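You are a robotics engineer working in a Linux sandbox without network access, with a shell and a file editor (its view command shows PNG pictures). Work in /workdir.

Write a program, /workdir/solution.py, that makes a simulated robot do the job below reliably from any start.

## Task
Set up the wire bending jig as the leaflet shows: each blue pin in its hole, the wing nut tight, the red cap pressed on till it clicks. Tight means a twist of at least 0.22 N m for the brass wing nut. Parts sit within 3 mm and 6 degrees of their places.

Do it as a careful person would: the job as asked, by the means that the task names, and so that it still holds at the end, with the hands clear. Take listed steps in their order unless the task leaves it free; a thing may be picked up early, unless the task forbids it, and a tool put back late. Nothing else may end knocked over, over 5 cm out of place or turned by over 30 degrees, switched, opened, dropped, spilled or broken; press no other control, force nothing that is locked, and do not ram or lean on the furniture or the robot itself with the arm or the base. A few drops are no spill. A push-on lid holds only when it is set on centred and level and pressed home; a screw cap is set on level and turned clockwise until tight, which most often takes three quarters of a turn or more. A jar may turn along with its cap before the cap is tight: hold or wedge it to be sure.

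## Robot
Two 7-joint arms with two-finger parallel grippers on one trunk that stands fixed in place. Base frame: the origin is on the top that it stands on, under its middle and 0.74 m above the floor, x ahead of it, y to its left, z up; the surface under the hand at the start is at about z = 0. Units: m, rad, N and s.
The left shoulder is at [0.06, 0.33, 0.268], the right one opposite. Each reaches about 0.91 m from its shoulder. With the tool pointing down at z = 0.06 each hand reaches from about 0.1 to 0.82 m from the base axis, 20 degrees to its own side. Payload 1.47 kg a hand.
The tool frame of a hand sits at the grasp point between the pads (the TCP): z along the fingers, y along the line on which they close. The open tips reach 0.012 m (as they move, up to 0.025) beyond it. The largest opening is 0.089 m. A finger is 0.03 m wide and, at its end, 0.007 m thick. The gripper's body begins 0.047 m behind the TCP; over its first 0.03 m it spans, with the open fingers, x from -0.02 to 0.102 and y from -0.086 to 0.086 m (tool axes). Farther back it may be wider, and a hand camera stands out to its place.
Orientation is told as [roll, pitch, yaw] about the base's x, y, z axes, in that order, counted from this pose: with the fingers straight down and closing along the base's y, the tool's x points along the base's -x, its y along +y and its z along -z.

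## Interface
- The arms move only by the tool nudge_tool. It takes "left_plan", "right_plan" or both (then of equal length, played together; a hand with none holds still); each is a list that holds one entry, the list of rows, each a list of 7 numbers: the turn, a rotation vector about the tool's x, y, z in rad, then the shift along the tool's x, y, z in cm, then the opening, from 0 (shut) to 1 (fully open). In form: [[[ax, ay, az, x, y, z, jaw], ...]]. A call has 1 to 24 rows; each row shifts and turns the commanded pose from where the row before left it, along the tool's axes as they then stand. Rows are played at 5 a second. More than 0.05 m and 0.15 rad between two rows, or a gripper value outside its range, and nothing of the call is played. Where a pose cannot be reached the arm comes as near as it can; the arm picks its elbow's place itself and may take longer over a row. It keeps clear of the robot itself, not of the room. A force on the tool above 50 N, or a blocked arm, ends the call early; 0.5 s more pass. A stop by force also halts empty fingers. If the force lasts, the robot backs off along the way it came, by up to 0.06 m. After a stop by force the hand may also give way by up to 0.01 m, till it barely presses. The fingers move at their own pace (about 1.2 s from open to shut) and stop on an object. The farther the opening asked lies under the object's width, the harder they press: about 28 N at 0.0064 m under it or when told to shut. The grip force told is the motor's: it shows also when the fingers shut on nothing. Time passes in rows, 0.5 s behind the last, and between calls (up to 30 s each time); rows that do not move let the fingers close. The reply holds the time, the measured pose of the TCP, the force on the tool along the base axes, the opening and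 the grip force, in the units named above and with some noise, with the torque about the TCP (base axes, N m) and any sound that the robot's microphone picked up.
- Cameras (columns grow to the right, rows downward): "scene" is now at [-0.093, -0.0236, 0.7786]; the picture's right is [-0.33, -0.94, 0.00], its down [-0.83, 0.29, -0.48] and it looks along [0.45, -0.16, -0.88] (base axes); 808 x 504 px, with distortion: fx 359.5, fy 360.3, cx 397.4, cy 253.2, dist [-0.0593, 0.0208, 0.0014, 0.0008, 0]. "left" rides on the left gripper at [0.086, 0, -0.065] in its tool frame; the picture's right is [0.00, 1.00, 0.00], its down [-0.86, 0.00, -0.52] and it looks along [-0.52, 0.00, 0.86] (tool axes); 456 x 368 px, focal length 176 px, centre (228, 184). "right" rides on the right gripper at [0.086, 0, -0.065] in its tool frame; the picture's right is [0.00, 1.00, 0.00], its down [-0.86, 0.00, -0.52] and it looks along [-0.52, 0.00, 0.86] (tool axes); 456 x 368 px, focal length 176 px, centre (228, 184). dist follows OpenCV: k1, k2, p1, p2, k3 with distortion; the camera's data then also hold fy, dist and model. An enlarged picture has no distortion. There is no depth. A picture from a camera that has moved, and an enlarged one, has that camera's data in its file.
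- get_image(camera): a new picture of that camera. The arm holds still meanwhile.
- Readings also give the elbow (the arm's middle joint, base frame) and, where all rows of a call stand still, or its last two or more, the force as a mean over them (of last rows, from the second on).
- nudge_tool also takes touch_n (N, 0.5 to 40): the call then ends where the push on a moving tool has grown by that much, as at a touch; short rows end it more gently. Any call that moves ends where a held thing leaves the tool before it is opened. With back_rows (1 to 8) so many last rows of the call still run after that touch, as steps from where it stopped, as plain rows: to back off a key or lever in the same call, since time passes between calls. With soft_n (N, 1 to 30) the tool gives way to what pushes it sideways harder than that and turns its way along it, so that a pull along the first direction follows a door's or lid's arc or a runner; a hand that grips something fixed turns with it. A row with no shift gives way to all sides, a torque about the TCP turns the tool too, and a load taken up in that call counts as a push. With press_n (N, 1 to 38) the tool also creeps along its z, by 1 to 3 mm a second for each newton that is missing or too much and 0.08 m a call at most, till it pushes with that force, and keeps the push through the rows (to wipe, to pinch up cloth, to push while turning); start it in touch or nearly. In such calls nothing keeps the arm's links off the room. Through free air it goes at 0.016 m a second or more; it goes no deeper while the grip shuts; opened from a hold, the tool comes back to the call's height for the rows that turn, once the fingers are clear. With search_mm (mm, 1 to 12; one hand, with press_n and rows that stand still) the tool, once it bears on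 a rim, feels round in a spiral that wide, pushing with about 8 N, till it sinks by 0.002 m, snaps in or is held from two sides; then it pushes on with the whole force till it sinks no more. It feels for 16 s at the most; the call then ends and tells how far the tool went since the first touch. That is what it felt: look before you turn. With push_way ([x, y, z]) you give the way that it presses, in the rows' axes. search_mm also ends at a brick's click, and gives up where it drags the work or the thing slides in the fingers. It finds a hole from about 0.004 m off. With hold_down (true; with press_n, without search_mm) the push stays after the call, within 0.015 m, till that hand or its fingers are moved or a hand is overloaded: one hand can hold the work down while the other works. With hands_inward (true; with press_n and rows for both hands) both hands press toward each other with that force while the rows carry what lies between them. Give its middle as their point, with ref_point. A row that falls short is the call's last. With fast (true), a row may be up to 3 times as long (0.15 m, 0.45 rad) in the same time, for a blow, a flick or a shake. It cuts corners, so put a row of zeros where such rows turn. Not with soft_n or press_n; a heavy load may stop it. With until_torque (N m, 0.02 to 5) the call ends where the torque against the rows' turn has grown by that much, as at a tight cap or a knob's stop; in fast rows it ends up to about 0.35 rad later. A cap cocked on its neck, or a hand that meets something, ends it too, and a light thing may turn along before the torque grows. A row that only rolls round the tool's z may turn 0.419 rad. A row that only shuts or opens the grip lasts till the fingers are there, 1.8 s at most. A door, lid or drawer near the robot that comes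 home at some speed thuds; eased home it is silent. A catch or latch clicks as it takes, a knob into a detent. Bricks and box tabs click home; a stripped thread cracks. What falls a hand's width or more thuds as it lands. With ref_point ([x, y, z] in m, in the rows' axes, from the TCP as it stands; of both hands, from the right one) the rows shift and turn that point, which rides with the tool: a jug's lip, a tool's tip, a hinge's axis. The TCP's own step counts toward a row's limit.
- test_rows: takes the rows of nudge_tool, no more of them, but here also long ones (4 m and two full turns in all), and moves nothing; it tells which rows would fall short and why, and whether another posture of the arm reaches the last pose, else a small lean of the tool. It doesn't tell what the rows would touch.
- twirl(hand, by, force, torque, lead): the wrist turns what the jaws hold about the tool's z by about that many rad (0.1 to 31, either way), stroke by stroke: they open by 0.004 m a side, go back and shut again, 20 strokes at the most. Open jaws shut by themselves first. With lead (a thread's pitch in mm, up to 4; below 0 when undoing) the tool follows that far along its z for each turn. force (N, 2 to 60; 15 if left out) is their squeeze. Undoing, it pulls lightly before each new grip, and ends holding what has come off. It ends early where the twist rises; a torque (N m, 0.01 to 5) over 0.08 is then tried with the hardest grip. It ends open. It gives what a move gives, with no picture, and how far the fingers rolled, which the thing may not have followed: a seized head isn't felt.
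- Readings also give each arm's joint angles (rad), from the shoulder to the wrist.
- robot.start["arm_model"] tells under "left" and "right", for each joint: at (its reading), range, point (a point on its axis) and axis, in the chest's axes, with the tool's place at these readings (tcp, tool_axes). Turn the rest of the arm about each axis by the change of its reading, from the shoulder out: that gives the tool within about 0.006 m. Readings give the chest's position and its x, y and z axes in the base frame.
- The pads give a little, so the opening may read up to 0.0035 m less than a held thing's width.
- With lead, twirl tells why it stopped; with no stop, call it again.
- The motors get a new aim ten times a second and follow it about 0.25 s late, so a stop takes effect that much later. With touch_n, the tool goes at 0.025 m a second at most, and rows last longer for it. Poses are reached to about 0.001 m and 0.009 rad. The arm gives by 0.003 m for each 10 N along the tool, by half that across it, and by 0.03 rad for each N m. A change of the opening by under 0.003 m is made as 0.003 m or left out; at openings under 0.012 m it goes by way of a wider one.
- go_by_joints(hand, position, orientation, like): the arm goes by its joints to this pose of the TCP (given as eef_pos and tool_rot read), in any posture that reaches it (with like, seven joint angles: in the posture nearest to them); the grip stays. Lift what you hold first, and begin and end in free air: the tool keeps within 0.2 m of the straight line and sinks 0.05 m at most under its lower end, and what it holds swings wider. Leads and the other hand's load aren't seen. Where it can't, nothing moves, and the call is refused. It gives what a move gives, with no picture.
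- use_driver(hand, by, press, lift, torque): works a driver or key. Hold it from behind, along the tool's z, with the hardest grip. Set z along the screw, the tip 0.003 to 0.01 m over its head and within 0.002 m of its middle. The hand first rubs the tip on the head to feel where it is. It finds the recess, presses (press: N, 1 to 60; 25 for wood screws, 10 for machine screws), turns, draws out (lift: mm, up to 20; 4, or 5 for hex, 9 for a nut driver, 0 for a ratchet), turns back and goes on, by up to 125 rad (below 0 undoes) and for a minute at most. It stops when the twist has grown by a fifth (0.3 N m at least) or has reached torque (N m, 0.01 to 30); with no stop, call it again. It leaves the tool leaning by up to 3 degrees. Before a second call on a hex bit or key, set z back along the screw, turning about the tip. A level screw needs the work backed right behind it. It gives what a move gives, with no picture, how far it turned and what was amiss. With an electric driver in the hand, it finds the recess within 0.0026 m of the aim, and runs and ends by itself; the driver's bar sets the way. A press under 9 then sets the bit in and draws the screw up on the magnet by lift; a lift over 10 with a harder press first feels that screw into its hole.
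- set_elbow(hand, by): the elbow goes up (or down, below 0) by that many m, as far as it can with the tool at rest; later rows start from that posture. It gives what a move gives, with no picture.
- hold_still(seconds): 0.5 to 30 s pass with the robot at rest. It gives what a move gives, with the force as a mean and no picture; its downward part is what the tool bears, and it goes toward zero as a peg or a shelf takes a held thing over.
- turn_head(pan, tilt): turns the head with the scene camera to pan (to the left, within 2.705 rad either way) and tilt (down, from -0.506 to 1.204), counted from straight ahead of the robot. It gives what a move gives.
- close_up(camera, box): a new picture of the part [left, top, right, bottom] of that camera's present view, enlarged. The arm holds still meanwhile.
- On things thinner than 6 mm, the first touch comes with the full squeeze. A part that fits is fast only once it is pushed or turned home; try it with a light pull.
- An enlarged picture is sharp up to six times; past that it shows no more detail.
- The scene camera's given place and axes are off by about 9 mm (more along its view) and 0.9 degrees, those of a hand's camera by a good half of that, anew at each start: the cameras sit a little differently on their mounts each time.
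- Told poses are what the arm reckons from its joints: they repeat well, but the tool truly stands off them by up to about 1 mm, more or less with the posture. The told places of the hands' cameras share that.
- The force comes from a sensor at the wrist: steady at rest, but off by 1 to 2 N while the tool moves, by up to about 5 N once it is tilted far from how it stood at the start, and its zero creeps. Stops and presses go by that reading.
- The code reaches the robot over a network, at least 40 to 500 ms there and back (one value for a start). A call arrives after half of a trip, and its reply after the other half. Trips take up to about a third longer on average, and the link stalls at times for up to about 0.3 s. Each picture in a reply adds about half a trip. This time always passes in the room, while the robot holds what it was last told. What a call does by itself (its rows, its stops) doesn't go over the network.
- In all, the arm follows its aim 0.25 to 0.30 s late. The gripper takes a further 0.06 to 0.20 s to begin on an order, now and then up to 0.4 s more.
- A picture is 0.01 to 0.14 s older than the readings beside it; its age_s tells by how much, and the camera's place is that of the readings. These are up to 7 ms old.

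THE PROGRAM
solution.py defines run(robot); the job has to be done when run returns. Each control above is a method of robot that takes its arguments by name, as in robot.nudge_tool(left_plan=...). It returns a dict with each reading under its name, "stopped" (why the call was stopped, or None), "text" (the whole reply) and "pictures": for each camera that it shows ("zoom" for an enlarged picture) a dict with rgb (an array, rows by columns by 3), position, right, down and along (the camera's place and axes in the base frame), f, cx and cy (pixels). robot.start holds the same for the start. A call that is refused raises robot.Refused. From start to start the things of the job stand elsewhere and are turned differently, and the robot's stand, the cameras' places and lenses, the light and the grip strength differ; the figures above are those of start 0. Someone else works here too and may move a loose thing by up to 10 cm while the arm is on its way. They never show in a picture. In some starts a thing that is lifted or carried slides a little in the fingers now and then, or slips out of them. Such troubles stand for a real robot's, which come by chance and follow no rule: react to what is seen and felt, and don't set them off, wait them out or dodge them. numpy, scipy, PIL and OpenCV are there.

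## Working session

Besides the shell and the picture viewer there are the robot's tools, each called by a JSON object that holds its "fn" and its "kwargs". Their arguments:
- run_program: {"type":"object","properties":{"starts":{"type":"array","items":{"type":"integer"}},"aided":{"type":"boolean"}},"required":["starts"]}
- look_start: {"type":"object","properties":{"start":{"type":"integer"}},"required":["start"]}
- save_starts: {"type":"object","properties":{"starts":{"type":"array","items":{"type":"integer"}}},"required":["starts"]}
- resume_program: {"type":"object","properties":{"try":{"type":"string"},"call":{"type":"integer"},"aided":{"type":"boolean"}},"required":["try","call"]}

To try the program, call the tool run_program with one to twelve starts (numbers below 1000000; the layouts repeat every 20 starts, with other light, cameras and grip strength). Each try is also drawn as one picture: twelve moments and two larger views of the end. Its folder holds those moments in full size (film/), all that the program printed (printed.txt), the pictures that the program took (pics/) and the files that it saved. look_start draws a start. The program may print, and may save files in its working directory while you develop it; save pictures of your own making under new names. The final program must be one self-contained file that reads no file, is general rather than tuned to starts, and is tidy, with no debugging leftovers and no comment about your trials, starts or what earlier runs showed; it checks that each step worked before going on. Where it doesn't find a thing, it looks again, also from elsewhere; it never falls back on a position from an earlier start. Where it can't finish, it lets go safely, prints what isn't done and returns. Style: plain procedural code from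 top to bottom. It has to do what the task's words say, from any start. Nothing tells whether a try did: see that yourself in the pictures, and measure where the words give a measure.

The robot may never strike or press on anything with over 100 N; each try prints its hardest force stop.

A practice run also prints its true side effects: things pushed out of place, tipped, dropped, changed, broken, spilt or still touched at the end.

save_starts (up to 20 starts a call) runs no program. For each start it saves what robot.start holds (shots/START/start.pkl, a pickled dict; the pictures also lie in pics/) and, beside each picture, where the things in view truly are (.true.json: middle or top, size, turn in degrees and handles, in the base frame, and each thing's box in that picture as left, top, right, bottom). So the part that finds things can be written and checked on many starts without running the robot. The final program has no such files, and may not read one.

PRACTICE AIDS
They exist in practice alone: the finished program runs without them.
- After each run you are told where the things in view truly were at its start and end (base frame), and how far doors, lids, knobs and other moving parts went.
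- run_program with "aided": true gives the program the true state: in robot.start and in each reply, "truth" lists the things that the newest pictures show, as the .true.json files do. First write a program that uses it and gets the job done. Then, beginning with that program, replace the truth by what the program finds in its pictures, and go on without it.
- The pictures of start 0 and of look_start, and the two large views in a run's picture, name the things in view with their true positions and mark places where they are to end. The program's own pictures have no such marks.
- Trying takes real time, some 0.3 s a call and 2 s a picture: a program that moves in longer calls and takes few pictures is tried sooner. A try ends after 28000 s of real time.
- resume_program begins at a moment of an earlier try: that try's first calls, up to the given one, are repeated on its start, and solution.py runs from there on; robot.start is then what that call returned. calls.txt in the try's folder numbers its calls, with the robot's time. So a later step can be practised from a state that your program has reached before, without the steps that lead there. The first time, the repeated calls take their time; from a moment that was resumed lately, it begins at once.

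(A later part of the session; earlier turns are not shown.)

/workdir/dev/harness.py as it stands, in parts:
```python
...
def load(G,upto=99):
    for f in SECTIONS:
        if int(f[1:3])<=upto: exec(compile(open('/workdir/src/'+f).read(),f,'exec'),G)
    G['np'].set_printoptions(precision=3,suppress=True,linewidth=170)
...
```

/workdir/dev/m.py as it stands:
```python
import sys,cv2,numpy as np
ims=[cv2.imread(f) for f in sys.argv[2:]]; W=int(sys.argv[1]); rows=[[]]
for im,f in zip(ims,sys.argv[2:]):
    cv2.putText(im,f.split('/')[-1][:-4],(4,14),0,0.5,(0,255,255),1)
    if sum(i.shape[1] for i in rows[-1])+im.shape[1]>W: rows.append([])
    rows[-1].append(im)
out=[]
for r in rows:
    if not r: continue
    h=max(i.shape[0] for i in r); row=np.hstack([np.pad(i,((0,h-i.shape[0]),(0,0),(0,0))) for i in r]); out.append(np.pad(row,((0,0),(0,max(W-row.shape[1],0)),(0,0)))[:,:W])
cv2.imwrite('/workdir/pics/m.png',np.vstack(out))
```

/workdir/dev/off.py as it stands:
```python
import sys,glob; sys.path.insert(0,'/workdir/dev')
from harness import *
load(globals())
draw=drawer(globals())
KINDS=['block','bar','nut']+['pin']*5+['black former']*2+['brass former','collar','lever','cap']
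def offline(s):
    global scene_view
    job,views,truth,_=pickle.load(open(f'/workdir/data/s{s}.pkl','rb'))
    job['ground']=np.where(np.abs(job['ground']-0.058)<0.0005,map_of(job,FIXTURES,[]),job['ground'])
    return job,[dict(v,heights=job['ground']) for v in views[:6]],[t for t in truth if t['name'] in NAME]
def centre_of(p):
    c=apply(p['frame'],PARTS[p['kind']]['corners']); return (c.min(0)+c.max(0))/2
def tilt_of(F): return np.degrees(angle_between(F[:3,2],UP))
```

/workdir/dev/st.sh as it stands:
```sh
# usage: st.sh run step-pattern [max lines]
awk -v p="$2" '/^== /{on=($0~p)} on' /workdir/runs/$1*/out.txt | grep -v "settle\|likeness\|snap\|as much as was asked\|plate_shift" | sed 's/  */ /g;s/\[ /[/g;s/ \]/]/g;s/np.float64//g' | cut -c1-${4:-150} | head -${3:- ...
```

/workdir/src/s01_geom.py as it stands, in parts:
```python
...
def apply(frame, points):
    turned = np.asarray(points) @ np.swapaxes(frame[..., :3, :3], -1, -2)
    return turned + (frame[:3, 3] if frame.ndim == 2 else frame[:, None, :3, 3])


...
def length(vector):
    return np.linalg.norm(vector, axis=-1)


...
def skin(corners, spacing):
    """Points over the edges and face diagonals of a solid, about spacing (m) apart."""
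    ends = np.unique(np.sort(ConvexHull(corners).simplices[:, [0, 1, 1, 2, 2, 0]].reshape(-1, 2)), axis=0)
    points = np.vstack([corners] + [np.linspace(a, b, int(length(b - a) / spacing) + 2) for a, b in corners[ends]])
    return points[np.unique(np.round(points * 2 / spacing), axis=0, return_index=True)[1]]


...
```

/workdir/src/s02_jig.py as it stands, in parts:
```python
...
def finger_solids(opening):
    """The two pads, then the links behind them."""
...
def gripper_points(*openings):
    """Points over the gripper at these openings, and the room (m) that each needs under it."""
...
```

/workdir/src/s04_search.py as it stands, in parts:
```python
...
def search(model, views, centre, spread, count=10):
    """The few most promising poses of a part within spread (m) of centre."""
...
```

View /workdir/pics/m.png

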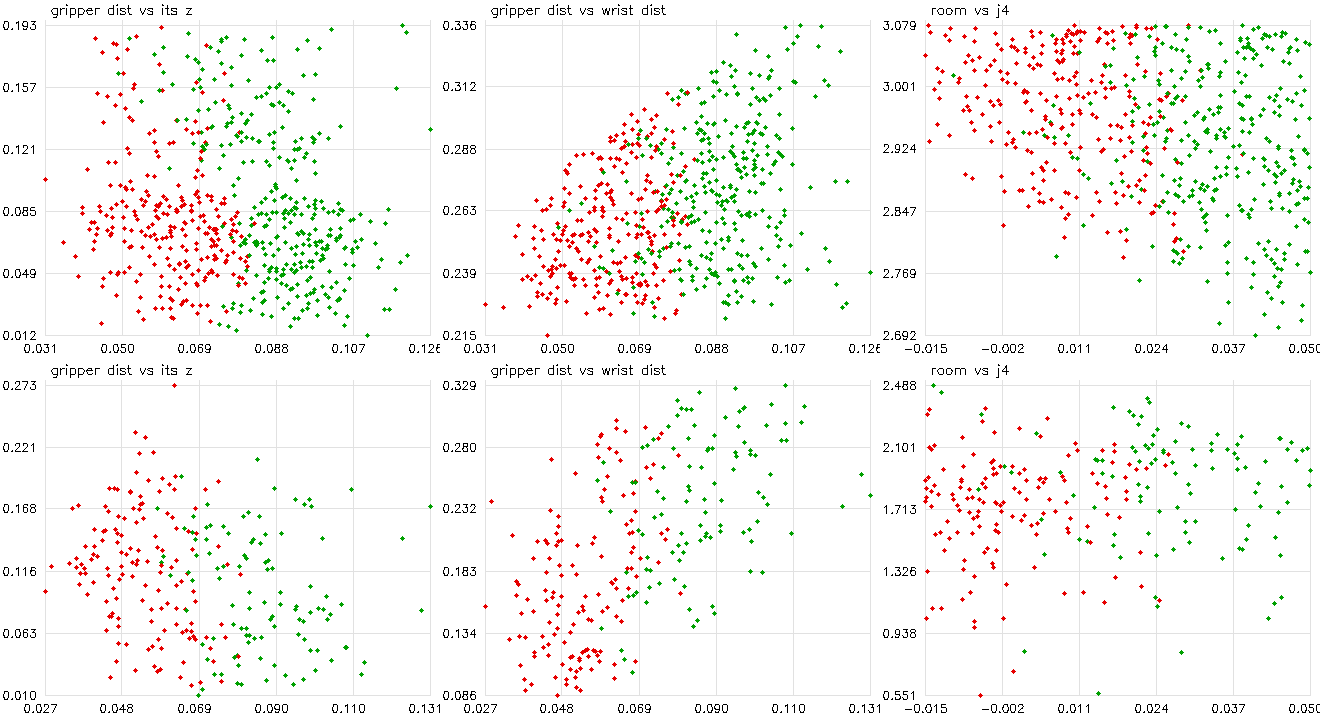

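```bash
cd /workdir && cat > dev/t21.py <<'E'
exec(open('/workdir/dev/off.py').read()); from plot import *
rows=pickle.load(open('/tmp/rows.pkl','rb')); ok=np.array([r['ok'] for r in rows]); own=np.array([r['h']==r['base'] for r in rows])
T=np.array([r['goal'] for r in rows]); B=np.array([r['B'] for r in rows])
def err(d,m):
    ts=np.arange(0.04,0.12,0.001); e=[((d[m]>t)!=ok[m]).sum() for t in ts]; k=np.argmin(e); return '%d/%d at %.3f'%(e[k],m.sum(),ts[k])
def dist(G,prof=None):
    P=apply(T,G); r=length(P[...,:2]-B[:,None,:2])
    if prof is not None: r=r-np.interp(P[...,2],prof[0],prof[1])+0.075
    return r.min(1)
fing=lambda o:np.vstack(finger_solids(o))
body=np.vstack([skin(np.array(s),10*MM) for s in BODY])
cands={'open':gripper_points(WIDEST)[0],'o27':gripper_points(0.027)[0],'both':gripper_points(0.0,0.045,WIDEST)[0],'hull':skin(gripper_points(WIDEST)[0],8*MM),
 'fhull':np.vstack([skin(fing(WIDEST),8*MM),body]),'fhull2':np.vstack([skin(np.vstack([fing(WIDEST),fing(0.02)]),8*MM),body])}
for n,G in cands.items():
    d=dist(G); print(n,len(G),err(d,own),err(d,~own))
from scipy.optimize import differential_evolution
zs=[0.0,0.04,0.08,0.12,0.16,0.2]
for n in ('open','both','fhull','fhull2'):
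    G=cands[n]; P=apply(T,G); r=length(P[...,:2]-B[:,None,:2]); keep=np.argsort(r,1)[:,:300]; r=np.take_along_axis(r,keep,1); z=np.take_along_axis(P[...,2],keep,1)
    def loss(p):
        d=(r-np.interp(z,zs,p)).min(1); return np.mean(1/(1+np.exp(np.where(ok,d,-d)/0.0015)))
    from scipy.optimize import minimize
    res=minimize(loss,np.full(6,0.073),method='Powell'); d=(r-np.interp(z,zs,res.x)).min(1)
    print(n,res.x.round(3),'wrong',((d>0)!=ok).sum(),'false ok at +3mm',((d>0.003)&~ok).sum())
    if n=='fhull':
        for k in np.flatnonzero((d>0.002)&~ok): print('  ',rows[k]['h'],rows[k]['base'],round(d[k],3),'lean %.0f'%(180-tilt_of(T[k])),rows[k]['j'].round(2),G[keep[k,0]].round(3),z[k,0].round(3),rows[k]['text'][44:100])
E
python dev/t21.py
```

```text
open 1005 68/600 at 0.074 25/250 at 0.068
o27 991 144/600 at 0.092 47/250 at 0.086
both 1805 72/600 at 0.074 29/250 at 0.068
hull 1694 66/600 at 0.074 26/250 at 0.069
fhull 1250 66/600 at 0.074 27/250 at 0.068
fhull2 1333 71/600 at 0.074 29/250 at 0.068
open [-15.03    0.081   0.081  -0.843  -4.114   0.087] wrong 71 false ok at +3mm 17
both [-25.452   0.08    0.081  -0.845  -4.114   0.071] wrong 78 false ok at +3mm 25
fhull [-29.341   0.08    0.08    0.068   0.013   0.068] wrong 51 false ok at +3mm 8
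   right right 0.012 lean 25 [ 0.43 -0.6   0.2   3.04  0.02  1.12  2.91] [ 0.102  0.016 -0.047] 0.156 he arm would meet the robot's body; short by 0.015 m and
   left right 0.015 lean 16 [ 1.2   0.53  0.14  1.84  0.3   0.7  -1.39] [ 0.102  0.    -0.047] 0.146 e arm would meet the other arm; short by 0.039 m and 0.0
   left right 0.003 lean 43 [ 1.03  0.9   0.21  1.23  0.49  1.44 -2.11] [ 0.102 -0.016 -0.047] 0.192 e arm would meet the robot's body; short by 0.004 m and 
   left right 0.006 lean 20 [ 1.42  0.9  -0.03  1.19 -0.1   1.38  2.52] [-0.057 -0.03  -0.138] 0.168 e arm would meet the other arm; short by 0.007 m and 0.0
   left left 0.003 lean 41 [ 0.07 -0.3  -0.1   2.88  0.1   1.25  0.16] [-0.015 -0.052  0.012] 0.078 e arm would meet the robot's body; short by 0.004 m and 
   left left 0.003 lean 44 [-0.24 -0.1  -0.26  2.95  0.13  1.03 -0.09] [-0.015 -0.036  0.012] 0.023 e arm would meet the robot's body; short by 0.039 m and 
   left left 0.002 lean 43 [-0.3  -0.51 -0.52  3.06  0.31  1.12 -2.59] [ 0.014  0.08  -0.053] 0.123 e arm would meet the robot's body; short by 0.006 m and 
   left left 0.005 lean 37 [ 0.49 -0.54  0.32  3.02 -0.25  1.17 -0.57] [-0.014  0.071 -0.031] 0.119 e arm would meet the robot's body; short by 0.004 m and 
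   left left 0.003 lean 35 [-0.25 -0.27 -0.26  3.    0.12  1.   -2.96] [ 0.102  0.016 -0.047] 0.132 e arm would meet the robot's body; short by 0.013 m and 
   left left 0.013 lean 25 [ 0.6  -0.62  0.06  3.07  0.05  1.12  2.77] [ 0.102 -0.016 -0.047] 0.152 e arm would meet the robot's body; short by 0.026 m and 
   right right 0.009 lean 25 [ 0.22 -0.63  0.23  3.05  0.02  1.13  2.92] [ 0.102  0.016 -0.047] 0.158 he arm would meet the robot's body; short by 0.015 m and
   left left 0.006 lean 44 [-0.55 -0.55 -0.4   3.08  0.41  1.13  0.73] [-0.014 -0.087 -0.075] 0.154 e arm would meet the robot's body; short by 0.008 m and 
fhull2 [-4.114  0.079  0.079  0.067 -4.114  0.069] wrong 62 false ok at +3mm 11/workdir/dev/t21.py:21: RuntimeWarning: overflow encountered in exp
  d=(r-np.interp(z,zs,p)).min(1); return np.mean(1/(1+np.exp(np.where(ok,d,-d)/0.0015)))
```

```bash
cd /workdir && awk '/^== /{on=($0~"row 1")} on' runs/024_start47/out.txt | grep -v "likeness\|snap" | sed 's/  */ /g;s/\[ /[/g;s/ \]/]/g;s/stopped in row . (right hand)//;s/the commanded pose is now the measured one//;s/nudge_tool in //;s/the force on the tool changed by as much as was asked/touch/' | cut -c1-170 | head -48; grep -h "press z" runs/024*/out.txt | sed 's/.*\]//' | cut -c1-110| sort | uniq -c | sort -rn | head
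```

```text
== pin in row 1, column 3 t=596
#330 inspect pin at [0.413 0.291 0.034] tilt 0 truth [-1. 0. 0.] t0 y50.0 10s
#330 plan_move left w12 cost 0.4 lean 0,0 rest None 
#338 settle pick pin 0.96 d[-2.2 0.2 -0.1] a0.1 
#345 settle check_hold pin 0.75 d[-0.2 -0. 0.3] a0.2 
#345 check_hold True hold [-8.4 0.7 33.9] tilt 10.3 truth [6.8 6.2 8.8] t0 y50.0 
#345 pick True open 12.0 grip 29 hold [-8.4 0.7 33.9] 30s
#348 settle check_hold pin 0.86 d[0.1 0.1 -0.1] a0.1 
#348 check_hold True hold [-8.4 0.7 33.8] tilt 0.1 truth [-4. 8.6 7.9] t11 y119.0 
#350 plate_shift [-0.7 0.3 0.1] 0.01 
 stop #352 row 13 (left hand): touch
#353 press z 44.2 F [1.0, 0.5, 8.1] T [0.12, -0.08, 0.0] open 12.0 j7 2.43 [] head pan, tilt: [0.0, 1.07] 53s
#357 settle check_hold pin 0.88 d[0.6 -0. -0.9] a3.1 
#357 check_hold True hold [-7.8 0.7 32.9] tilt 3.0 truth [-3.8 7.9 7.5] t8 y122.0 
#359 plate_shift [-0.8 0.2 -0.] 0.05 
 stop #361 row 14 (left hand): touch
 stop #362 row 3 (left hand): it sank and bears again, or is held from two sides
#362 press z 37.7 F [0.8, -0.8, 1.7] T [0.11, -0.02, 0.01] open 11.6 j7 2.34 [] stopped in row 3 (left hand): it sank and bears again, or is held from two sides;  19s
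#366 settle check_hold pin 0.88 d[-0.1 0. -0.4] a2.4 
#366 check_hold True hold [-7.9 0.7 32.5] tilt 2.4 truth [-3.9 8.4 6.6] t13 y123.0 
#368 plate_shift [-0.8 0.5 0.1] 0.05 
 stop #370 row 14 (left hand): touch
#371 press z 43.6 F [1.5, 0.7, 8.3] T [0.08, -0.11, 0.0] open 11.6 j7 2.39 [] head pan, tilt: [0.0, 1.07] 50s
#372 insert failed 175s
#377 settle check_hold pin 0.87 d[-0.3 0. 0.1] a1.3 
#377 check_hold True hold [-8.2 0.7 32.6] tilt 1.3 truth [10.5 -3.8 6.6] t9 y-11.0 
#381 set_down True 19s
#381 fit False 194s
#388 inspect pin at [0.381 0.219 0.034] tilt 0 truth [0.5 -0.7 0.] t0 y-11.0 9s
#388 plan_move left w12 cost 0.4 lean 0,0 rest None 
#391 settle pick pin 0.95 d[0.3 0.3 -0.3] a0.2 
#398 settle check_hold pin 0.76 d[-0.1 0.1 0.1] a0.4 
#398 check_hold True hold [-6.4 0.7 31.6] tilt 8.1 truth [-3.4 -6.5 6.9] t0 y-11.0 
#398 pick True open 12.0 grip 28 hold [-6.4 0.7 31.6] 23s
#401 settle check_hold pin 0.84 d[0.1 -0. 0.8] a0.4 
#401 check_hold True hold [-6.3 0.6 32.4] tilt 0.4 truth [-1.1 7.5 6.7] t8 y-140.0 
#403 plate_shift [-0.9 0.8 0.1] -0.04 
 stop #405 row 14 (left hand): touch
#406 press z 44.1 F [-2.9, -0.1, 8.5] T [0.07, 0.11, 0.01] open 11.6 j7 2.13 [] head pan, tilt: [0.0, 1.07] 49s
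#410 settle check_hold pin 0.72 d[1.5 0. -0.7] a5.3 
#410 check_hold True hold [-5.6 0.6 31.3] tilt 11.1 truth [-1. 6.9 6.2] t1 y-137.0 
#413 settle check_hold pin 0.87 d[0. -0. 0.] a0.1 
#413 check_hold True hold [-5.6 0.6 31.4] tilt 0.2 truth [8. -6. 4.5] t11 y85.0 
#415 plate_shift [-0.3 0.6 -0.2] 0.03 
 stop #417 row 13 (left hand): touch
 stop #418 row 3 (left hand): it sank and bears again, or is held from two sides
#418 press z 38.1 F [-1.9, 0.3, 1.2] T [-0.05, -0.17, -0.09] open 11.6 j7 -0.05 [] stopped in row 3 (left hand): it sank and bears again, or is held from two sides;  14s
#422 settle check_hold pin 0.87 d[-0.9 0.1 0.1] a3.2 
     20  stopped in row 3 (left hand): it sank and bears again, or is held from two sides; the commanded pose is now t
     13  stopped in row 3 (right hand): it sank and bears again, or is held from two sides; the commanded pose is now 
      2  53s
      2  49s
      1  54s
      1  50s
      1  47s
      1  46s
      1  41s
```

```bash
cd /workdir && python dev/m.py 1368 runs/024_start47/d345_check_hold_pin.jpg runs/024_start47/d398_check_hold_pin.jpg runs/024_start47/d348_check_hold_pin.jpg && cat > dev/hs.py <<'E'
import glob,re,sys,numpy as np,collections
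R=collections.defaultdict(list)
for f in sorted(glob.glob('/workdir/runs/%s*/out.txt'%sys.argv[1])):
    share=None
    for l in open(f):
        m=re.search(r'settle check_hold (.+?) (\d\.\d\d) d',l)
        if m: kind,share=m.group(1),float(m.group(2))
        m=re.search(r'#(\d+) +check_hold True hold .* tilt ([\d.]+) truth \[(.*?)\] t(\d+)',l)
        if m:
            e=np.array(m.group(3).split(),float); dt=abs(min(float(m.group(2)),180-float(m.group(2)))-min(int(m.group(4)),180-int(m.group(4)))); R[kind].append((share,np.linalg.norm(e),dt,f.split('/')[-2][-2:]+'#'+m.group(1)))
for k,v in R.items():
    a=np.array([x[:3] for x in v]); print(k,len(v),'share pct',np.percentile(a[:,0],[5,25,50]).round(2),'err',np.percentile(a[:,1],[50,90]).round(1),'bad:',['%s %.2f %.0fmm %.0fd'%(x[3],x[0],x[1],x[2]) for x in v if x[1]>3.5 or x[2]>3][:9])
E
python dev/hs.py 024
```

```text
block 25 share pct [0.57 0.85 0.87] err [1.3 7.1] bad: ['43#76 0.35 11mm 26d', '43#79 0.59 9mm 68d', '43#88 0.57 11mm 88d', '48#390 0.87 4mm 0d']
bar 34 share pct [0.82 0.9  0.92] err [3.4 5.1] bad: ['42#141 0.91 4mm 1d', '42#144 0.92 4mm 1d', '42#165 0.88 4mm 1d', '42#202 0.97 4mm 0d', '42#223 0.95 4mm 0d', '44#106 0.92 5mm 0d', '45#128 0.82 8mm 0d', '45#131 0.85 10mm 0d', '46#320 0.94 5mm 0d']
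nut 89 share pct [0.79 0.88 0.9 ] err [0.9 1.6] bad: []
pin 172 share pct [0.76 0.82 0.86] err [ 1.3 10.1] bad: ['41#538 0.75 8mm 7d', '41#541 0.90 8mm 6d', '41#658 0.77 9mm 10d', '41#661 0.87 9mm 11d', '41#670 0.87 9mm 9d', '41#679 0.88 8mm 10d', '41#690 0.88 9mm 10d', '42#590 0.79 8mm 6d', '42#593 0.85 8mm 6d']
black former 45 share pct [0.93 0.94 0.95] err [0.6 1.1] bad: []
brass former 20 share pct [0.92 0.93 0.94] err [0.8 1.2] bad: []
collar 20 share pct [0.81 0.85 0.88] err [0.6 0.9] bad: []
lever 20 share pct [0.81 0.83 0.84] err [1.9 2.5] bad: []
cap 36 share pct [0.79 0.81 0.83] err [2.1 2.9] bad: ['42#963 0.80 0mm 5d', '42#966 0.78 1mm 4d']
```

View /workdir/pics/m.png

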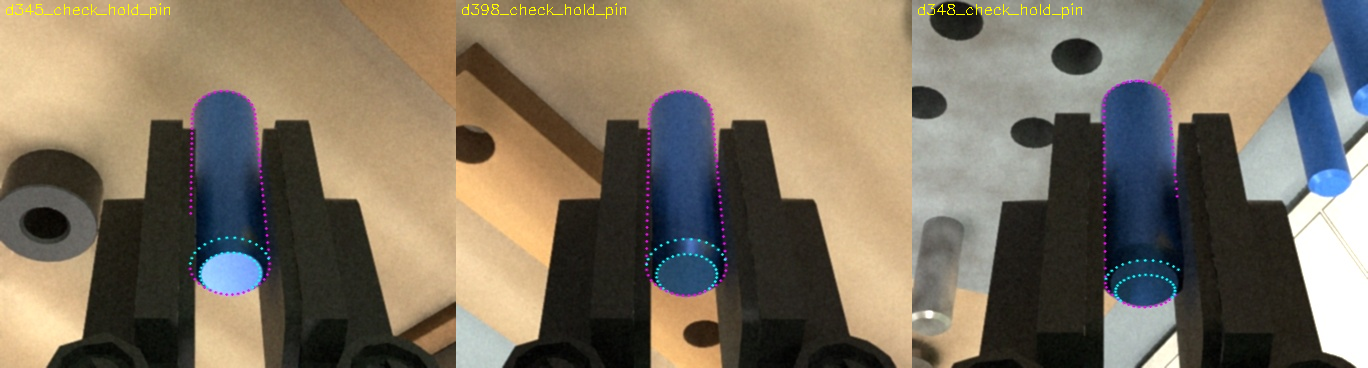

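```bash
cd /workdir && sh dev/st.sh 024_start43 block 22 130 | grep -v REFUSED; sh dev/st.sh 024_start48 block 40 130| grep -v REFUSED; sh dev/st.sh 024_start45 bar 12 130; ls runs/024_start43/d0[67]* runs/024_start48/d0*pick* runs/024_start45/d1[012]*
```

```text
== yellow stop block t=94
#66 inspect block at [0.202 0.414 0.018] tilt 23 truth [2. -5.3 5.3] t97 y-180.0 18s
#66 plan_move left w18 cost 1.5 lean 18,38 rest None 
#76 check_hold True hold [-12.6 0.4 27.3] tilt 59.6 truth [1.9 -5.3 -10.] t94 y-175.0 
#76 pick True open 18.4 grip 27 hold [-12.6 0.4 27.3] 25s
#79 check_hold True hold [-11.8 -0.3 27.5] tilt 12.5 truth [7.4 -3.9 -3.4] t81 y-177.0 
#80 travel left failed 
#81 travel left failed 
#82 travel left failed 
#82 line_up failed 15s
#82 insert failed 15s
#83 travel left failed 
#84 travel left failed 
#85 travel left failed 
#88 check_hold True hold [-11. -0.3 26.4] tilt 0.1 truth [9. 3.2 -4.4] t92 y-122.0 
#92 set_down True 20s
== yellow stop block t=92
#67 inspect block at [0.185 0.368 0.009] tilt 90 truth [0.3 -1.1 0.] t90 y-19.0 21s
#67 plan_move left w48 cost 2.0 lean 23,23 rest 1 
#76 pick False open 62.4 grip 0 hold 18s
#83 inspect ('block', np.False_) 11s
#92 survey ['block', 'pin'] 16s
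#102 inspect block at [0.15 0.409 0.009] tilt 89 truth [0.7 -0.7 0.1] t90 y-9.0 13s
#102 plan_move left w48 cost 5.3 lean 31,30 rest 1 
#103 travel left failed 
#103 pick False open 88.9 grip 0 hold 
#109 inspect ('block', np.False_) 6s
#116 survey ['block', 'pin'] 15s
#186 survey ['block', 'pin'] 15s
#196 inspect ('block', np.False_) 9s
#203 survey ['block'] 13s
#273 survey ['block'] 13s
#283 inspect block at [0.149 0.408 0.009] tilt 87 truth [1.2 -0.5 -0.3] t90 y-9.0 9s
#283 plan_move left w48 cost 7.3 lean 33,30 rest 1 
#284 travel left failed 
#284 pick False open 88.9 grip 0 hold 
#290 inspect ('block', np.False_) 7s
#297 survey ['block'] 12s
#367 survey ['block'] 13s
#377 inspect block at [0.149 0.409 0.009] tilt 88 truth [1.2 -0.7 -0.3] t90 y-9.0 9s
#377 plan_move left w56 cost 1.3 lean 30,30 rest 2 8s
#387 check_hold True hold [2.5 -2.1 22.9] tilt 89.7 truth [2.3 0.1 0.7] t90 y169.0 
#387 pick True open 52.6 grip 27 hold [2.5 -2.1 22.9] 25s
#387 set_down False 
#387 handiest none 
#387 line_up failed 
#390 check_hold True hold [2.4 -2. 23.] tilt 90.1 truth [4. -1.3 1.] t90 y165.0 
#394 set_down True 19s
#401 inspect block at [0.363 0.225 0.023] tilt 89 truth [1.6 -1.1 0.2] t90 y-20.0 10s
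#401 plan_move left w48 cost 5.2 lean 29,60 rest None 
#411 check_hold True hold [-3.8 0.2 27.5] tilt 90.6 truth [1.5 -0.1 0.6] t90 y-59.0 
#411 pick True open 48.0 grip 27 hold [-3.8 0.2 27.5] 20s
#412 travel left failed 
== green clamp bar t=140
#94 inspect bar at [0.301 -0.329 0.024] tilt 90 truth [-4.2 1.5 0.5] t90 y46.0 9s
#94 plan_move right w52 cost 6.1 lean 37,52 rest None 
#97 pick False open 88.8 grip 0 hold 
#103 inspect ('bar', np.False_) 7s
#111 survey [] 10s
#118 inspect bar at [0.4 -0.322 0.024] tilt 90 truth [-1.1 9.6 -0.] t90 y11.0 10s
#118 plan_move right w52 cost 1.3 lean 0,0 rest 1 
#128 check_hold True hold [4. -0.2 24.] tilt 89.8 truth [-0.7 8.4 0.4] t90 y11.0 
#128 pick True open 52.1 grip 28 hold [4. -0.2 24.] 16s
#131 check_hold True hold [4.3 -0.2 23.7] tilt 89.8 truth [0.3 -9.9 0.3] t90 y-180.0 
#135 set_down True 17s
runs/024_start43/d066_locate_block.jpg
runs/024_start43/d069_pick_block.jpg
runs/024_start43/d076_check_hold_block.jpg
runs/024_start43/d079_check_hold_block.jpg
runs/024_start45/d103_locate_bar.jpg
runs/024_start45/d118_locate_bar.jpg
runs/024_start45/d121_pick_bar.jpg
runs/024_start45/d128_check_hold_bar.jpg
runs/024_start48/d070_pick_block.jpg
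```

```bash
cd /workdir; ls; wc -l src/*; cat src/s01_geom.py src/s02_jig.py
```

```text
data
dev
pics
runs
shots
solution.py
src
start0
truth20.txt
  155 src/s01_geom.py
  145 src/s02_jig.py
  227 src/s03_pic.py
  137 src/s04_search.py
  166 src/s05_arm.py
  143 src/s06_move.py
  158 src/s07_look.py
  140 src/s08_survey.py
  219 src/s09_plan.py
  156 src/s10_handle.py
  177 src/s11_fit.py
  103 src/s12_run.py
 1926 total
"""Set up the wire bending jig as its leaflet shows, with either hand, one part at a time."""

from functools import lru_cache

import cv2
import numpy as np
from scipy.optimize import least_squares
from scipy.spatial import ConvexHull, cKDTree
from scipy.spatial.transform import Rotation

MM = 0.001
UP = np.array([0.0, 0.0, 1.0])
HANDS = ("left", "right")


# ---------------------------------------------------------------- poses (4 x 4, singly or in stacks)

def turn(vector):
    return Rotation.from_rotvec(vector).as_matrix()


def turn_of(matrix):
    return Rotation.from_matrix(matrix).as_rotvec()


def about(axis, angle):
    return turn(np.multiply.outer(angle, np.eye(3)["xyz".index(axis)]))


def pose(place=(0, 0, 0), axes=np.eye(3)):
    frame = np.zeros(np.broadcast_shapes(np.shape(place)[:-1], np.shape(axes)[:-2]) + (4, 4))
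    frame[..., :3, :3], frame[..., :3, 3], frame[..., 3, 3] = axes, place, 1
    return frame


def inverse(frame):
    return pose(-frame[:3, :3].T @ frame[:3, 3], frame[:3, :3].T)


def apply(frame, points):
    turned = np.asarray(points) @ np.swapaxes(frame[..., :3, :3], -1, -2)
    return turned + (frame[:3, 3] if frame.ndim == 2 else frame[:, None, :3, 3])


def shifted(frame, by):
    return pose(frame[..., :3, 3] + by, frame[..., :3, :3])


def length(vector):
    return np.linalg.norm(vector, axis=-1)


def unit(vector):
    return vector / np.maximum(length(vector), 1e-12)[..., None]


def apart(a, b):
    return length(a[..., :3, 3] - b[..., :3, 3])


def angle_between(a, b):
    return np.arccos(np.clip((unit(a) * unit(b)).sum(-1), -1, 1))


def ramp(values, low, high):
    return np.clip((values - low) / (high - low), 0, 1)


def grid(*ticks):
    return np.stack(np.meshgrid(*ticks, indexing="ij"), -1).reshape(-1, len(ticks)).astype(float)


def sphere_points(count):
    index = np.arange(count) + 0.5
    z, around = 1 - 2 * index / count, np.pi * (1 + 5 ** 0.5) * index
    return np.c_[np.sqrt(1 - z * z) * np.cos(around), np.sqrt(1 - z * z) * np.sin(around), z]


# ---------------------------------------------------------------- convex solids (sizes given in mm)

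def box(xs, ys, zs, bevel=0.0):
    corners = [grid(*[(a, b) if i == full else (a + bevel, b - bevel) for i, (a, b) in enumerate((xs, ys, zs))])
               for full in range(3)]
    return np.unique(np.vstack(corners), axis=0) * MM


def circle(radius, z, x=0.0, y=0.0, count=32):
    around = np.arange(count) * 2 * np.pi / count
    return np.c_[x + radius * np.cos(around), y + radius * np.sin(around), np.full(count, z)] * MM


def rod(radius, low, high, bevel=0.0, x=0.0, y=0.0):
    levels = [(radius - bevel, low), (radius, low + bevel), (radius, high - bevel), (radius - bevel, high)]
    return np.vstack([circle(r, z, x, y) for r, z in levels])


def faces(corners):
    return np.unique(ConvexHull(corners).equations.round(7), axis=0)


def skin(corners, spacing):
    """Points over the edges and face diagonals of a solid, about spacing (m) apart."""
    ends = np.unique(np.sort(ConvexHull(corners).simplices[:, [0, 1, 1, 2, 2, 0]].reshape(-1, 2)), axis=0)
    points = np.vstack([corners] + [np.linspace(a, b, int(length(b - a) / spacing) + 2) for a, b in corners[ends]])
    return points[np.unique(np.round(points * 2 / spacing), axis=0, return_index=True)[1]]


def ray_spans(planes, points, directions):
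    """Where each ray enters and leaves a solid, shrunk a trifle."""
    depth = points @ planes[:, :3].T + planes[:, 3] + 0.05 * MM
    rate = directions @ planes[:, :3].T
    reach = -depth / np.where(np.abs(rate) < 1e-9, 1e-9, rate)
    return np.where(rate <= -1e-9, reach, -9).max(1), np.where(rate > -1e-9, reach, 9).min(1)


def shape(solids, bores=(), plain=(), spacing=1.5):
    """Edge samples of a union of solids. A bore's rim is (radius, z, x, y, facing, solid);
    the solids listed in plain lack the part's paint."""
    rows = []
    for number, corners in enumerate(solids):
        hull = ConvexHull(corners)
        for face, others in enumerate(hull.neighbors):
            for opposite, other in enumerate(others):
                n1, n2 = hull.equations[face, :3], hull.equations[other, :3]
                if other < face or n1 @ n2 > 0.9999:
                    continue
                a, b = corners[np.delete(hull.simplices[face], opposite)]
                count = max(1, round(length(b - a) / (spacing * MM)))
                rows += [[*(a + (b - a) * (k + 0.5) / count), *unit(b - a), *n1, *n2,
                          n1 @ n2 < 0.8, number, length(b - a) / count] for k in range(count)]
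    for radius, z, x, y, facing, number in bores:
        for point in circle(radius, z, x, y, 20):
            along = unit(np.cross(UP, point - np.array([x, y, z]) * MM))
            rows.append([*point, *along, *(UP * facing), *(UP * facing), True, number, radius * MM * np.pi / 10])
    rows = np.array(rows, float)
    owner = rows[:, 13].astype(int)
    return dict(solids=solids, planes=[faces(corners) for corners in solids], plain=plain,
                at=rows[:, 0:3], along=rows[:, 3:6], n1=rows[:, 6:9], n2=rows[:, 9:12], sharp=rows[:, 12] > 0,
                owner=owner, length=rows[:, 14], painted=~np.isin(owner, plain),
                skin=np.vstack([skin(corners, 6 * MM) for corners in solids]), corners=np.vstack(solids),
                radius=length(np.vstack(solids)).max())


def visible_edges(model, eye):
    """The edge samples seen from eye, and which of them border on the background."""
    toward = unit(eye - model["at"])
    front1, front2 = (model["n1"] * toward).sum(1) > 0, (model["n2"] * toward).sum(1) > 0
    index = np.flatnonzero((front1 != front2) | (front1 & model["sharp"]))
    seen, outline = np.ones(len(index), bool), (front1 != front2)[index]
    for number, planes in enumerate(model["planes"] if len(model["planes"]) > 1 else []):
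        enter, leave = ray_spans(planes, model["at"][index], toward[index])
        hit = (enter < leave) & (model["owner"][index] != number)
        seen &= ~(hit & (leave > 0))
        outline &= ~hit
    return index[seen], outline[seen]


# ---------------------------------------------------------------- the jig, from the middle of the plate's top

def hole(row, column):
    """A place of the plate's grid as the leaflet shows it from above: rows from the back, columns from the left."""
    return np.array([60 - 30 * row, 90 - 30 * column, 0]) * MM


HOLE_RADIUS = 6.35 * MM
HOLES = np.array([hole(row, column) for row in range(5) for column in range(5) if (row, column) != (4, 1)])
BLANKS = np.array([hole(row + 0.5, column + 0.5) for row in range(4) for column in range(4)]
                  + [hole(row, 5) for row in range(5)])
STUD = hole(4, 1)
POST = np.array([50, -80, 0]) * MM
PLATE_TOP, BOARD_TOP = 36 * MM, 14 * MM
FIXTURES = [
    box((-80, 80), (-110, 110), (-22, 0)),                      # plate
    box((-170, 130), (-430, 430), (-36, -22)),                  # board
    rod(6, 0, 31, 1.2, 50, -80), rod(4, 0, 21, 0.5, -60, 60),   # post and stud
    box((-67, -53), (-92, -68), (0, 10)), box((-67, -53), (-92, -87), (0, 17)),
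    box((-67, -53), (-73, -68), (0, 17)),                       # cradle of the lever
    box((-96, -80), (-50, 50), (-22, -14)), box((80, 96), (-50, 50), (-22, -14)),
    box((-50, 50), (-122, 122), (-22, -14)),                    # cleats
    box((48, 82), (168, 402), (-22, -8)), box((-132, -98), (238, 302), (-22, -8)),
    box((-132, -98), (-247, -183), (-22, -8)),                  # racks
    box((40, 90), (-231, -221), (-22, -14)), box((40, 90), (-320, -310), (-22, -14)),   # rests of the lever
    box((360, 560), (-1100, 1100), (-36, 1500)),                # wall behind the bench
]
LABEL = box((-167, -147), (-51, 51), (-23, -22))
LEAFLET = shape([box((0, 4), (-210, 210), (0, 302))], spacing=5)


# ---------------------------------------------------------------- the parts

def ring(radius, height):
    rims = [(r, side * z, 0, 0, side, 0) for side in (1, -1) for r, z in ((7.2, height / 2), (6.35, height / 2 - 0.85))]
    return shape([rod(radius, -height / 2, height / 2, 0.5)], rims)


def wing(side):
    outline = [(5.3, -5.1), (17.2, 0), (20.1, 5.4), (20, 11.8), (16.2, 14.9), (12, 14), (9.9, 10), (6.3, 3.5)]
    return np.array([(side * x, y, z) for x, z in outline for y in (-1.8, 1.8)]) * MM


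def grip(axis, width, patch, spare=10, cost=0.0, whole=False):
    """A way to hold a part: the line the pads close on, its width there, the points that they can bear on (or must,
    if whole) and how much wider they open beforehand (mm)."""
    return dict(axis=unit(np.array(axis, float)), width=width * MM, opening=(width + spare) * MM, patch=patch * MM, cost=cost, whole=whole)


def ticks(half, middle=0.0):
    return middle + np.linspace(-half, half, int(half) + 1)


def across(radius, half, middle=0.0):
    return grip((0, 1, 0), 2 * radius, grid([0], [0], ticks(half, middle)))


def by_faces(radius, height):
    return grip((0, 0, 1), height, circle(radius, 0, count=24) / MM, cost=1.0)


UPRIGHT, ON_SIDE, ON_FLANK = np.eye(3), about("y", np.pi / 2), about("x", np.pi / 2)
# On a flat top the nut rolls onto a wing; with its hub in the lever's cradle it stays level.
CRADLED = pose(np.array([-56.5, -80, 19.7]) * MM, about("z", -np.pi / 2) @ ON_FLANK)
PARTS = {
    "block": dict(shape([box((-8.9, 8.9), (-23.8, 23.8), (-8.9, 8.9))] + [rod(6, -21, -8.9, 1.2, 0, y) for y in (-15, 15)],
                        plain=(1, 2)),
                  paint="yellow", symmetry="half", rests=(UPRIGHT, ON_SIDE),
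                  grips=[grip((1, 0, 0), 18, grid([0], ticks(12), ticks(8)), spare=12),
                         grip((0, 1, 0), 48, grid(ticks(8), [0], ticks(8)), spare=14, cost=0.5)]),
    "lever": dict(shape([rod(14, -6, 6, 0.5, 143.5), box((18.5, 131.5), (-6, 6), (-5, 5.5)),
                         box((-21.5, 21.5), (-8.75, 8.75), (-6, 6), 2)],
                        [(7.2, 6 * side, 143.5, 0, side, 0) for side in (1, -1)], plain=(0, 1), spacing=2.5),
                  paint="red", symmetry="flat", rests=(UPRIGHT,),
                  grips=[grip((0, 1, 0), 12, grid(ticks(12, 85), [0], ticks(5)), spare=14)]),
    "pin": dict(shape([rod(6, -20, 20, 1.5)]), paint="blue", symmetry="ends", rests=(UPRIGHT, ON_SIDE), grips=[across(6, 18.5)]),
    "black former": dict(ring(15, 16), paint="black", symmetry="ends", rests=(UPRIGHT, ON_SIDE), grips=[across(15, 7.5), by_faces(11, 16)]),
    "brass former": dict(ring(11, 16), paint="brass", symmetry="ends", rests=(UPRIGHT, ON_SIDE), grips=[across(11, 7.5), by_faces(9, 16)]),
    "collar": dict(ring(13, 10), paint="white", symmetry="ends", rests=(UPRIGHT, ON_SIDE), grips=[across(13, 4.5), by_faces(10, 10)]),
    "cap": dict(shape([np.vstack([circle(10.6, -8), circle(11, -7.6), circle(11, 4.2), circle(7.5, 6.4), circle(3, 7.8)])],
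                      [(7.7, -8, 0, 0, -1, 0), (6.1, -6.4, 0, 0, -1, 0)]),
                paint="red", symmetry="round", rests=(UPRIGHT, ON_SIDE), grips=[across(11, 5.7, -1.8), by_faces(3, 16)]),
    "bar": dict(shape([box((-25.9, 25.9), (-9.9, 9.9), (-6.4, 6.4)), rod(6, -16.4, -6.4, 1.2, 16, 0)],
                      [(4.5, side * 6.4, -14, 0, side, 0) for side in (1, -1)], plain=(1,)),
                paint="green", symmetry="none", rests=(about("y", -0.26), ON_FLANK),
                grips=[grip((0, 1, 0), 20, grid(ticks(12), [0], ticks(6)), spare=12),
                       grip((1, 0, 0), 52, grid([0], ticks(9), ticks(6)), spare=14, cost=0.5)]),
    "nut": dict(shape([rod(8.4, -6, 6, 0.5), wing(1), wing(-1)], [(5, side * 6, 0, 0, side, 0) for side in (1, -1)]),
                paint="brass", symmetry="half", rests=(UPRIGHT, CRADLED),
                grips=[grip((0, 1, 0), 17, grid([0], [0], ticks(5.5))),
                       grip((1, 0, 0), 40, grid([0], [-1.5, 1.5], ticks(3, 8.6)), spare=16),
                       grip((0, 0, 1), 21, grid(ticks(13), [0], [4.4]), spare=12, whole=True)]),
}

# The leaflet's steps in their order: a name, the kind of part and its pose on the plate.
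PIN_HOLES = [(0, 2), (1, 1), (1, 3), (2, 4), (3, 3)]
STEPS = [("yellow stop block", "block", pose(hole(1.5, 0) + 9 * MM * UP, about("z", np.pi / 2))),
         ("green clamp bar", "bar", pose(STUD + np.array([0, -14, 6.4]) * MM, about("z", -np.pi / 2))),
         ("wing nut", "nut", pose(STUD + 18.8 * MM * UP)),
         *[(f"pin in row {row + 1}, column {column + 1}", "pin", pose(hole(row, column) + 4 * MM * UP)) for row, column in PIN_HOLES],
         ("far black former", "black former", pose(hole(1, 3) + 8 * MM * UP)),
         ("brass former", "brass former", pose(hole(2, 4) + 8 * MM * UP)),
         ("near black former", "black former", pose(hole(3, 3) + 8 * MM * UP)),
         ("white collar", "collar", pose(POST + 5 * MM * UP)),
         ("lever", "lever", pose(POST + np.array([-143.5, 0, 16]) * MM)),
         ("red cap", "cap", pose(POST + 30 * MM * UP))]


# ---------------------------------------------------------------- the gripper, in the tool's frame

WIDEST = 89 * MM
LENS = pose(np.array([86, 0, -64.5]) * MM, about("y", -0.5445) @ about("z", np.pi / 2))
BODY = [np.vstack([box((-20, 20), (-53, 53), (-100, -47)), box((-38, 38), (-38, 38), (-150, -110))]),
        box((-57, -20), (-30, 30), (-138, -95)), box((66, 102), (-16, 16), (-85, -47)),
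        np.vstack([box((66, 90), (-14, 14), (-85, -75)), box((30, 45), (-14, 14), (-150, -125))]),
        circle(46, -150, count=10).tolist() + circle(46, -200, count=10).tolist()]


def fingertip(opening):
    """How far the tips reach beyond the TCP."""
    return np.sqrt((55 * MM) ** 2 - (opening / 2 - 9 * MM) ** 2) - 30 * MM


def finger_solids(opening):
    """The two pads, then the links behind them."""
    inner, tip = opening / MM / 2, fingertip(opening) / MM
    bone = [(inner, tip - 46), (inner, tip - 12), (inner + 7, tip - 6), (inner + 16, tip - 16), (inner + 18, tip - 38), (inner + 33, tip - 58)]
    knuckle = [(inner + 5, tip - 46), (inner + 33, tip - 58), (51 + 0.8 * inner, -50 - 0.56 * inner), (35, -95), (10, -75)]
    solids = [box((-15, 15), (inner, inner + 7), (tip - 40, tip))]
    solids += [np.array([(x, y, z) for y, z in outline for x in (-half, half)]) * MM for outline, half in ((bone, 9), (knuckle, 14))]
    return [solid * [1, side, 1] for solid in solids for side in (1, -1)]


@lru_cache(None)
def gripper_points(*openings):
    """Points over the gripper at these openings, and the room (m) that each needs under it."""
    pads, links = [], [skin(np.array(solid), 14 * MM) for solid in BODY]
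    for opening in openings:
        solids = finger_solids(opening)
        pads += [skin(solid, 7 * MM) for solid in solids[:2]]
        links += [skin(solid, 12 * MM) for solid in solids[2:]]
    pads, links = np.vstack(pads), np.vstack(links)
    return np.vstack([pads, links]), np.r_[np.full(len(pads), 1.3 * MM), np.full(len(links), 3 * MM)]
```

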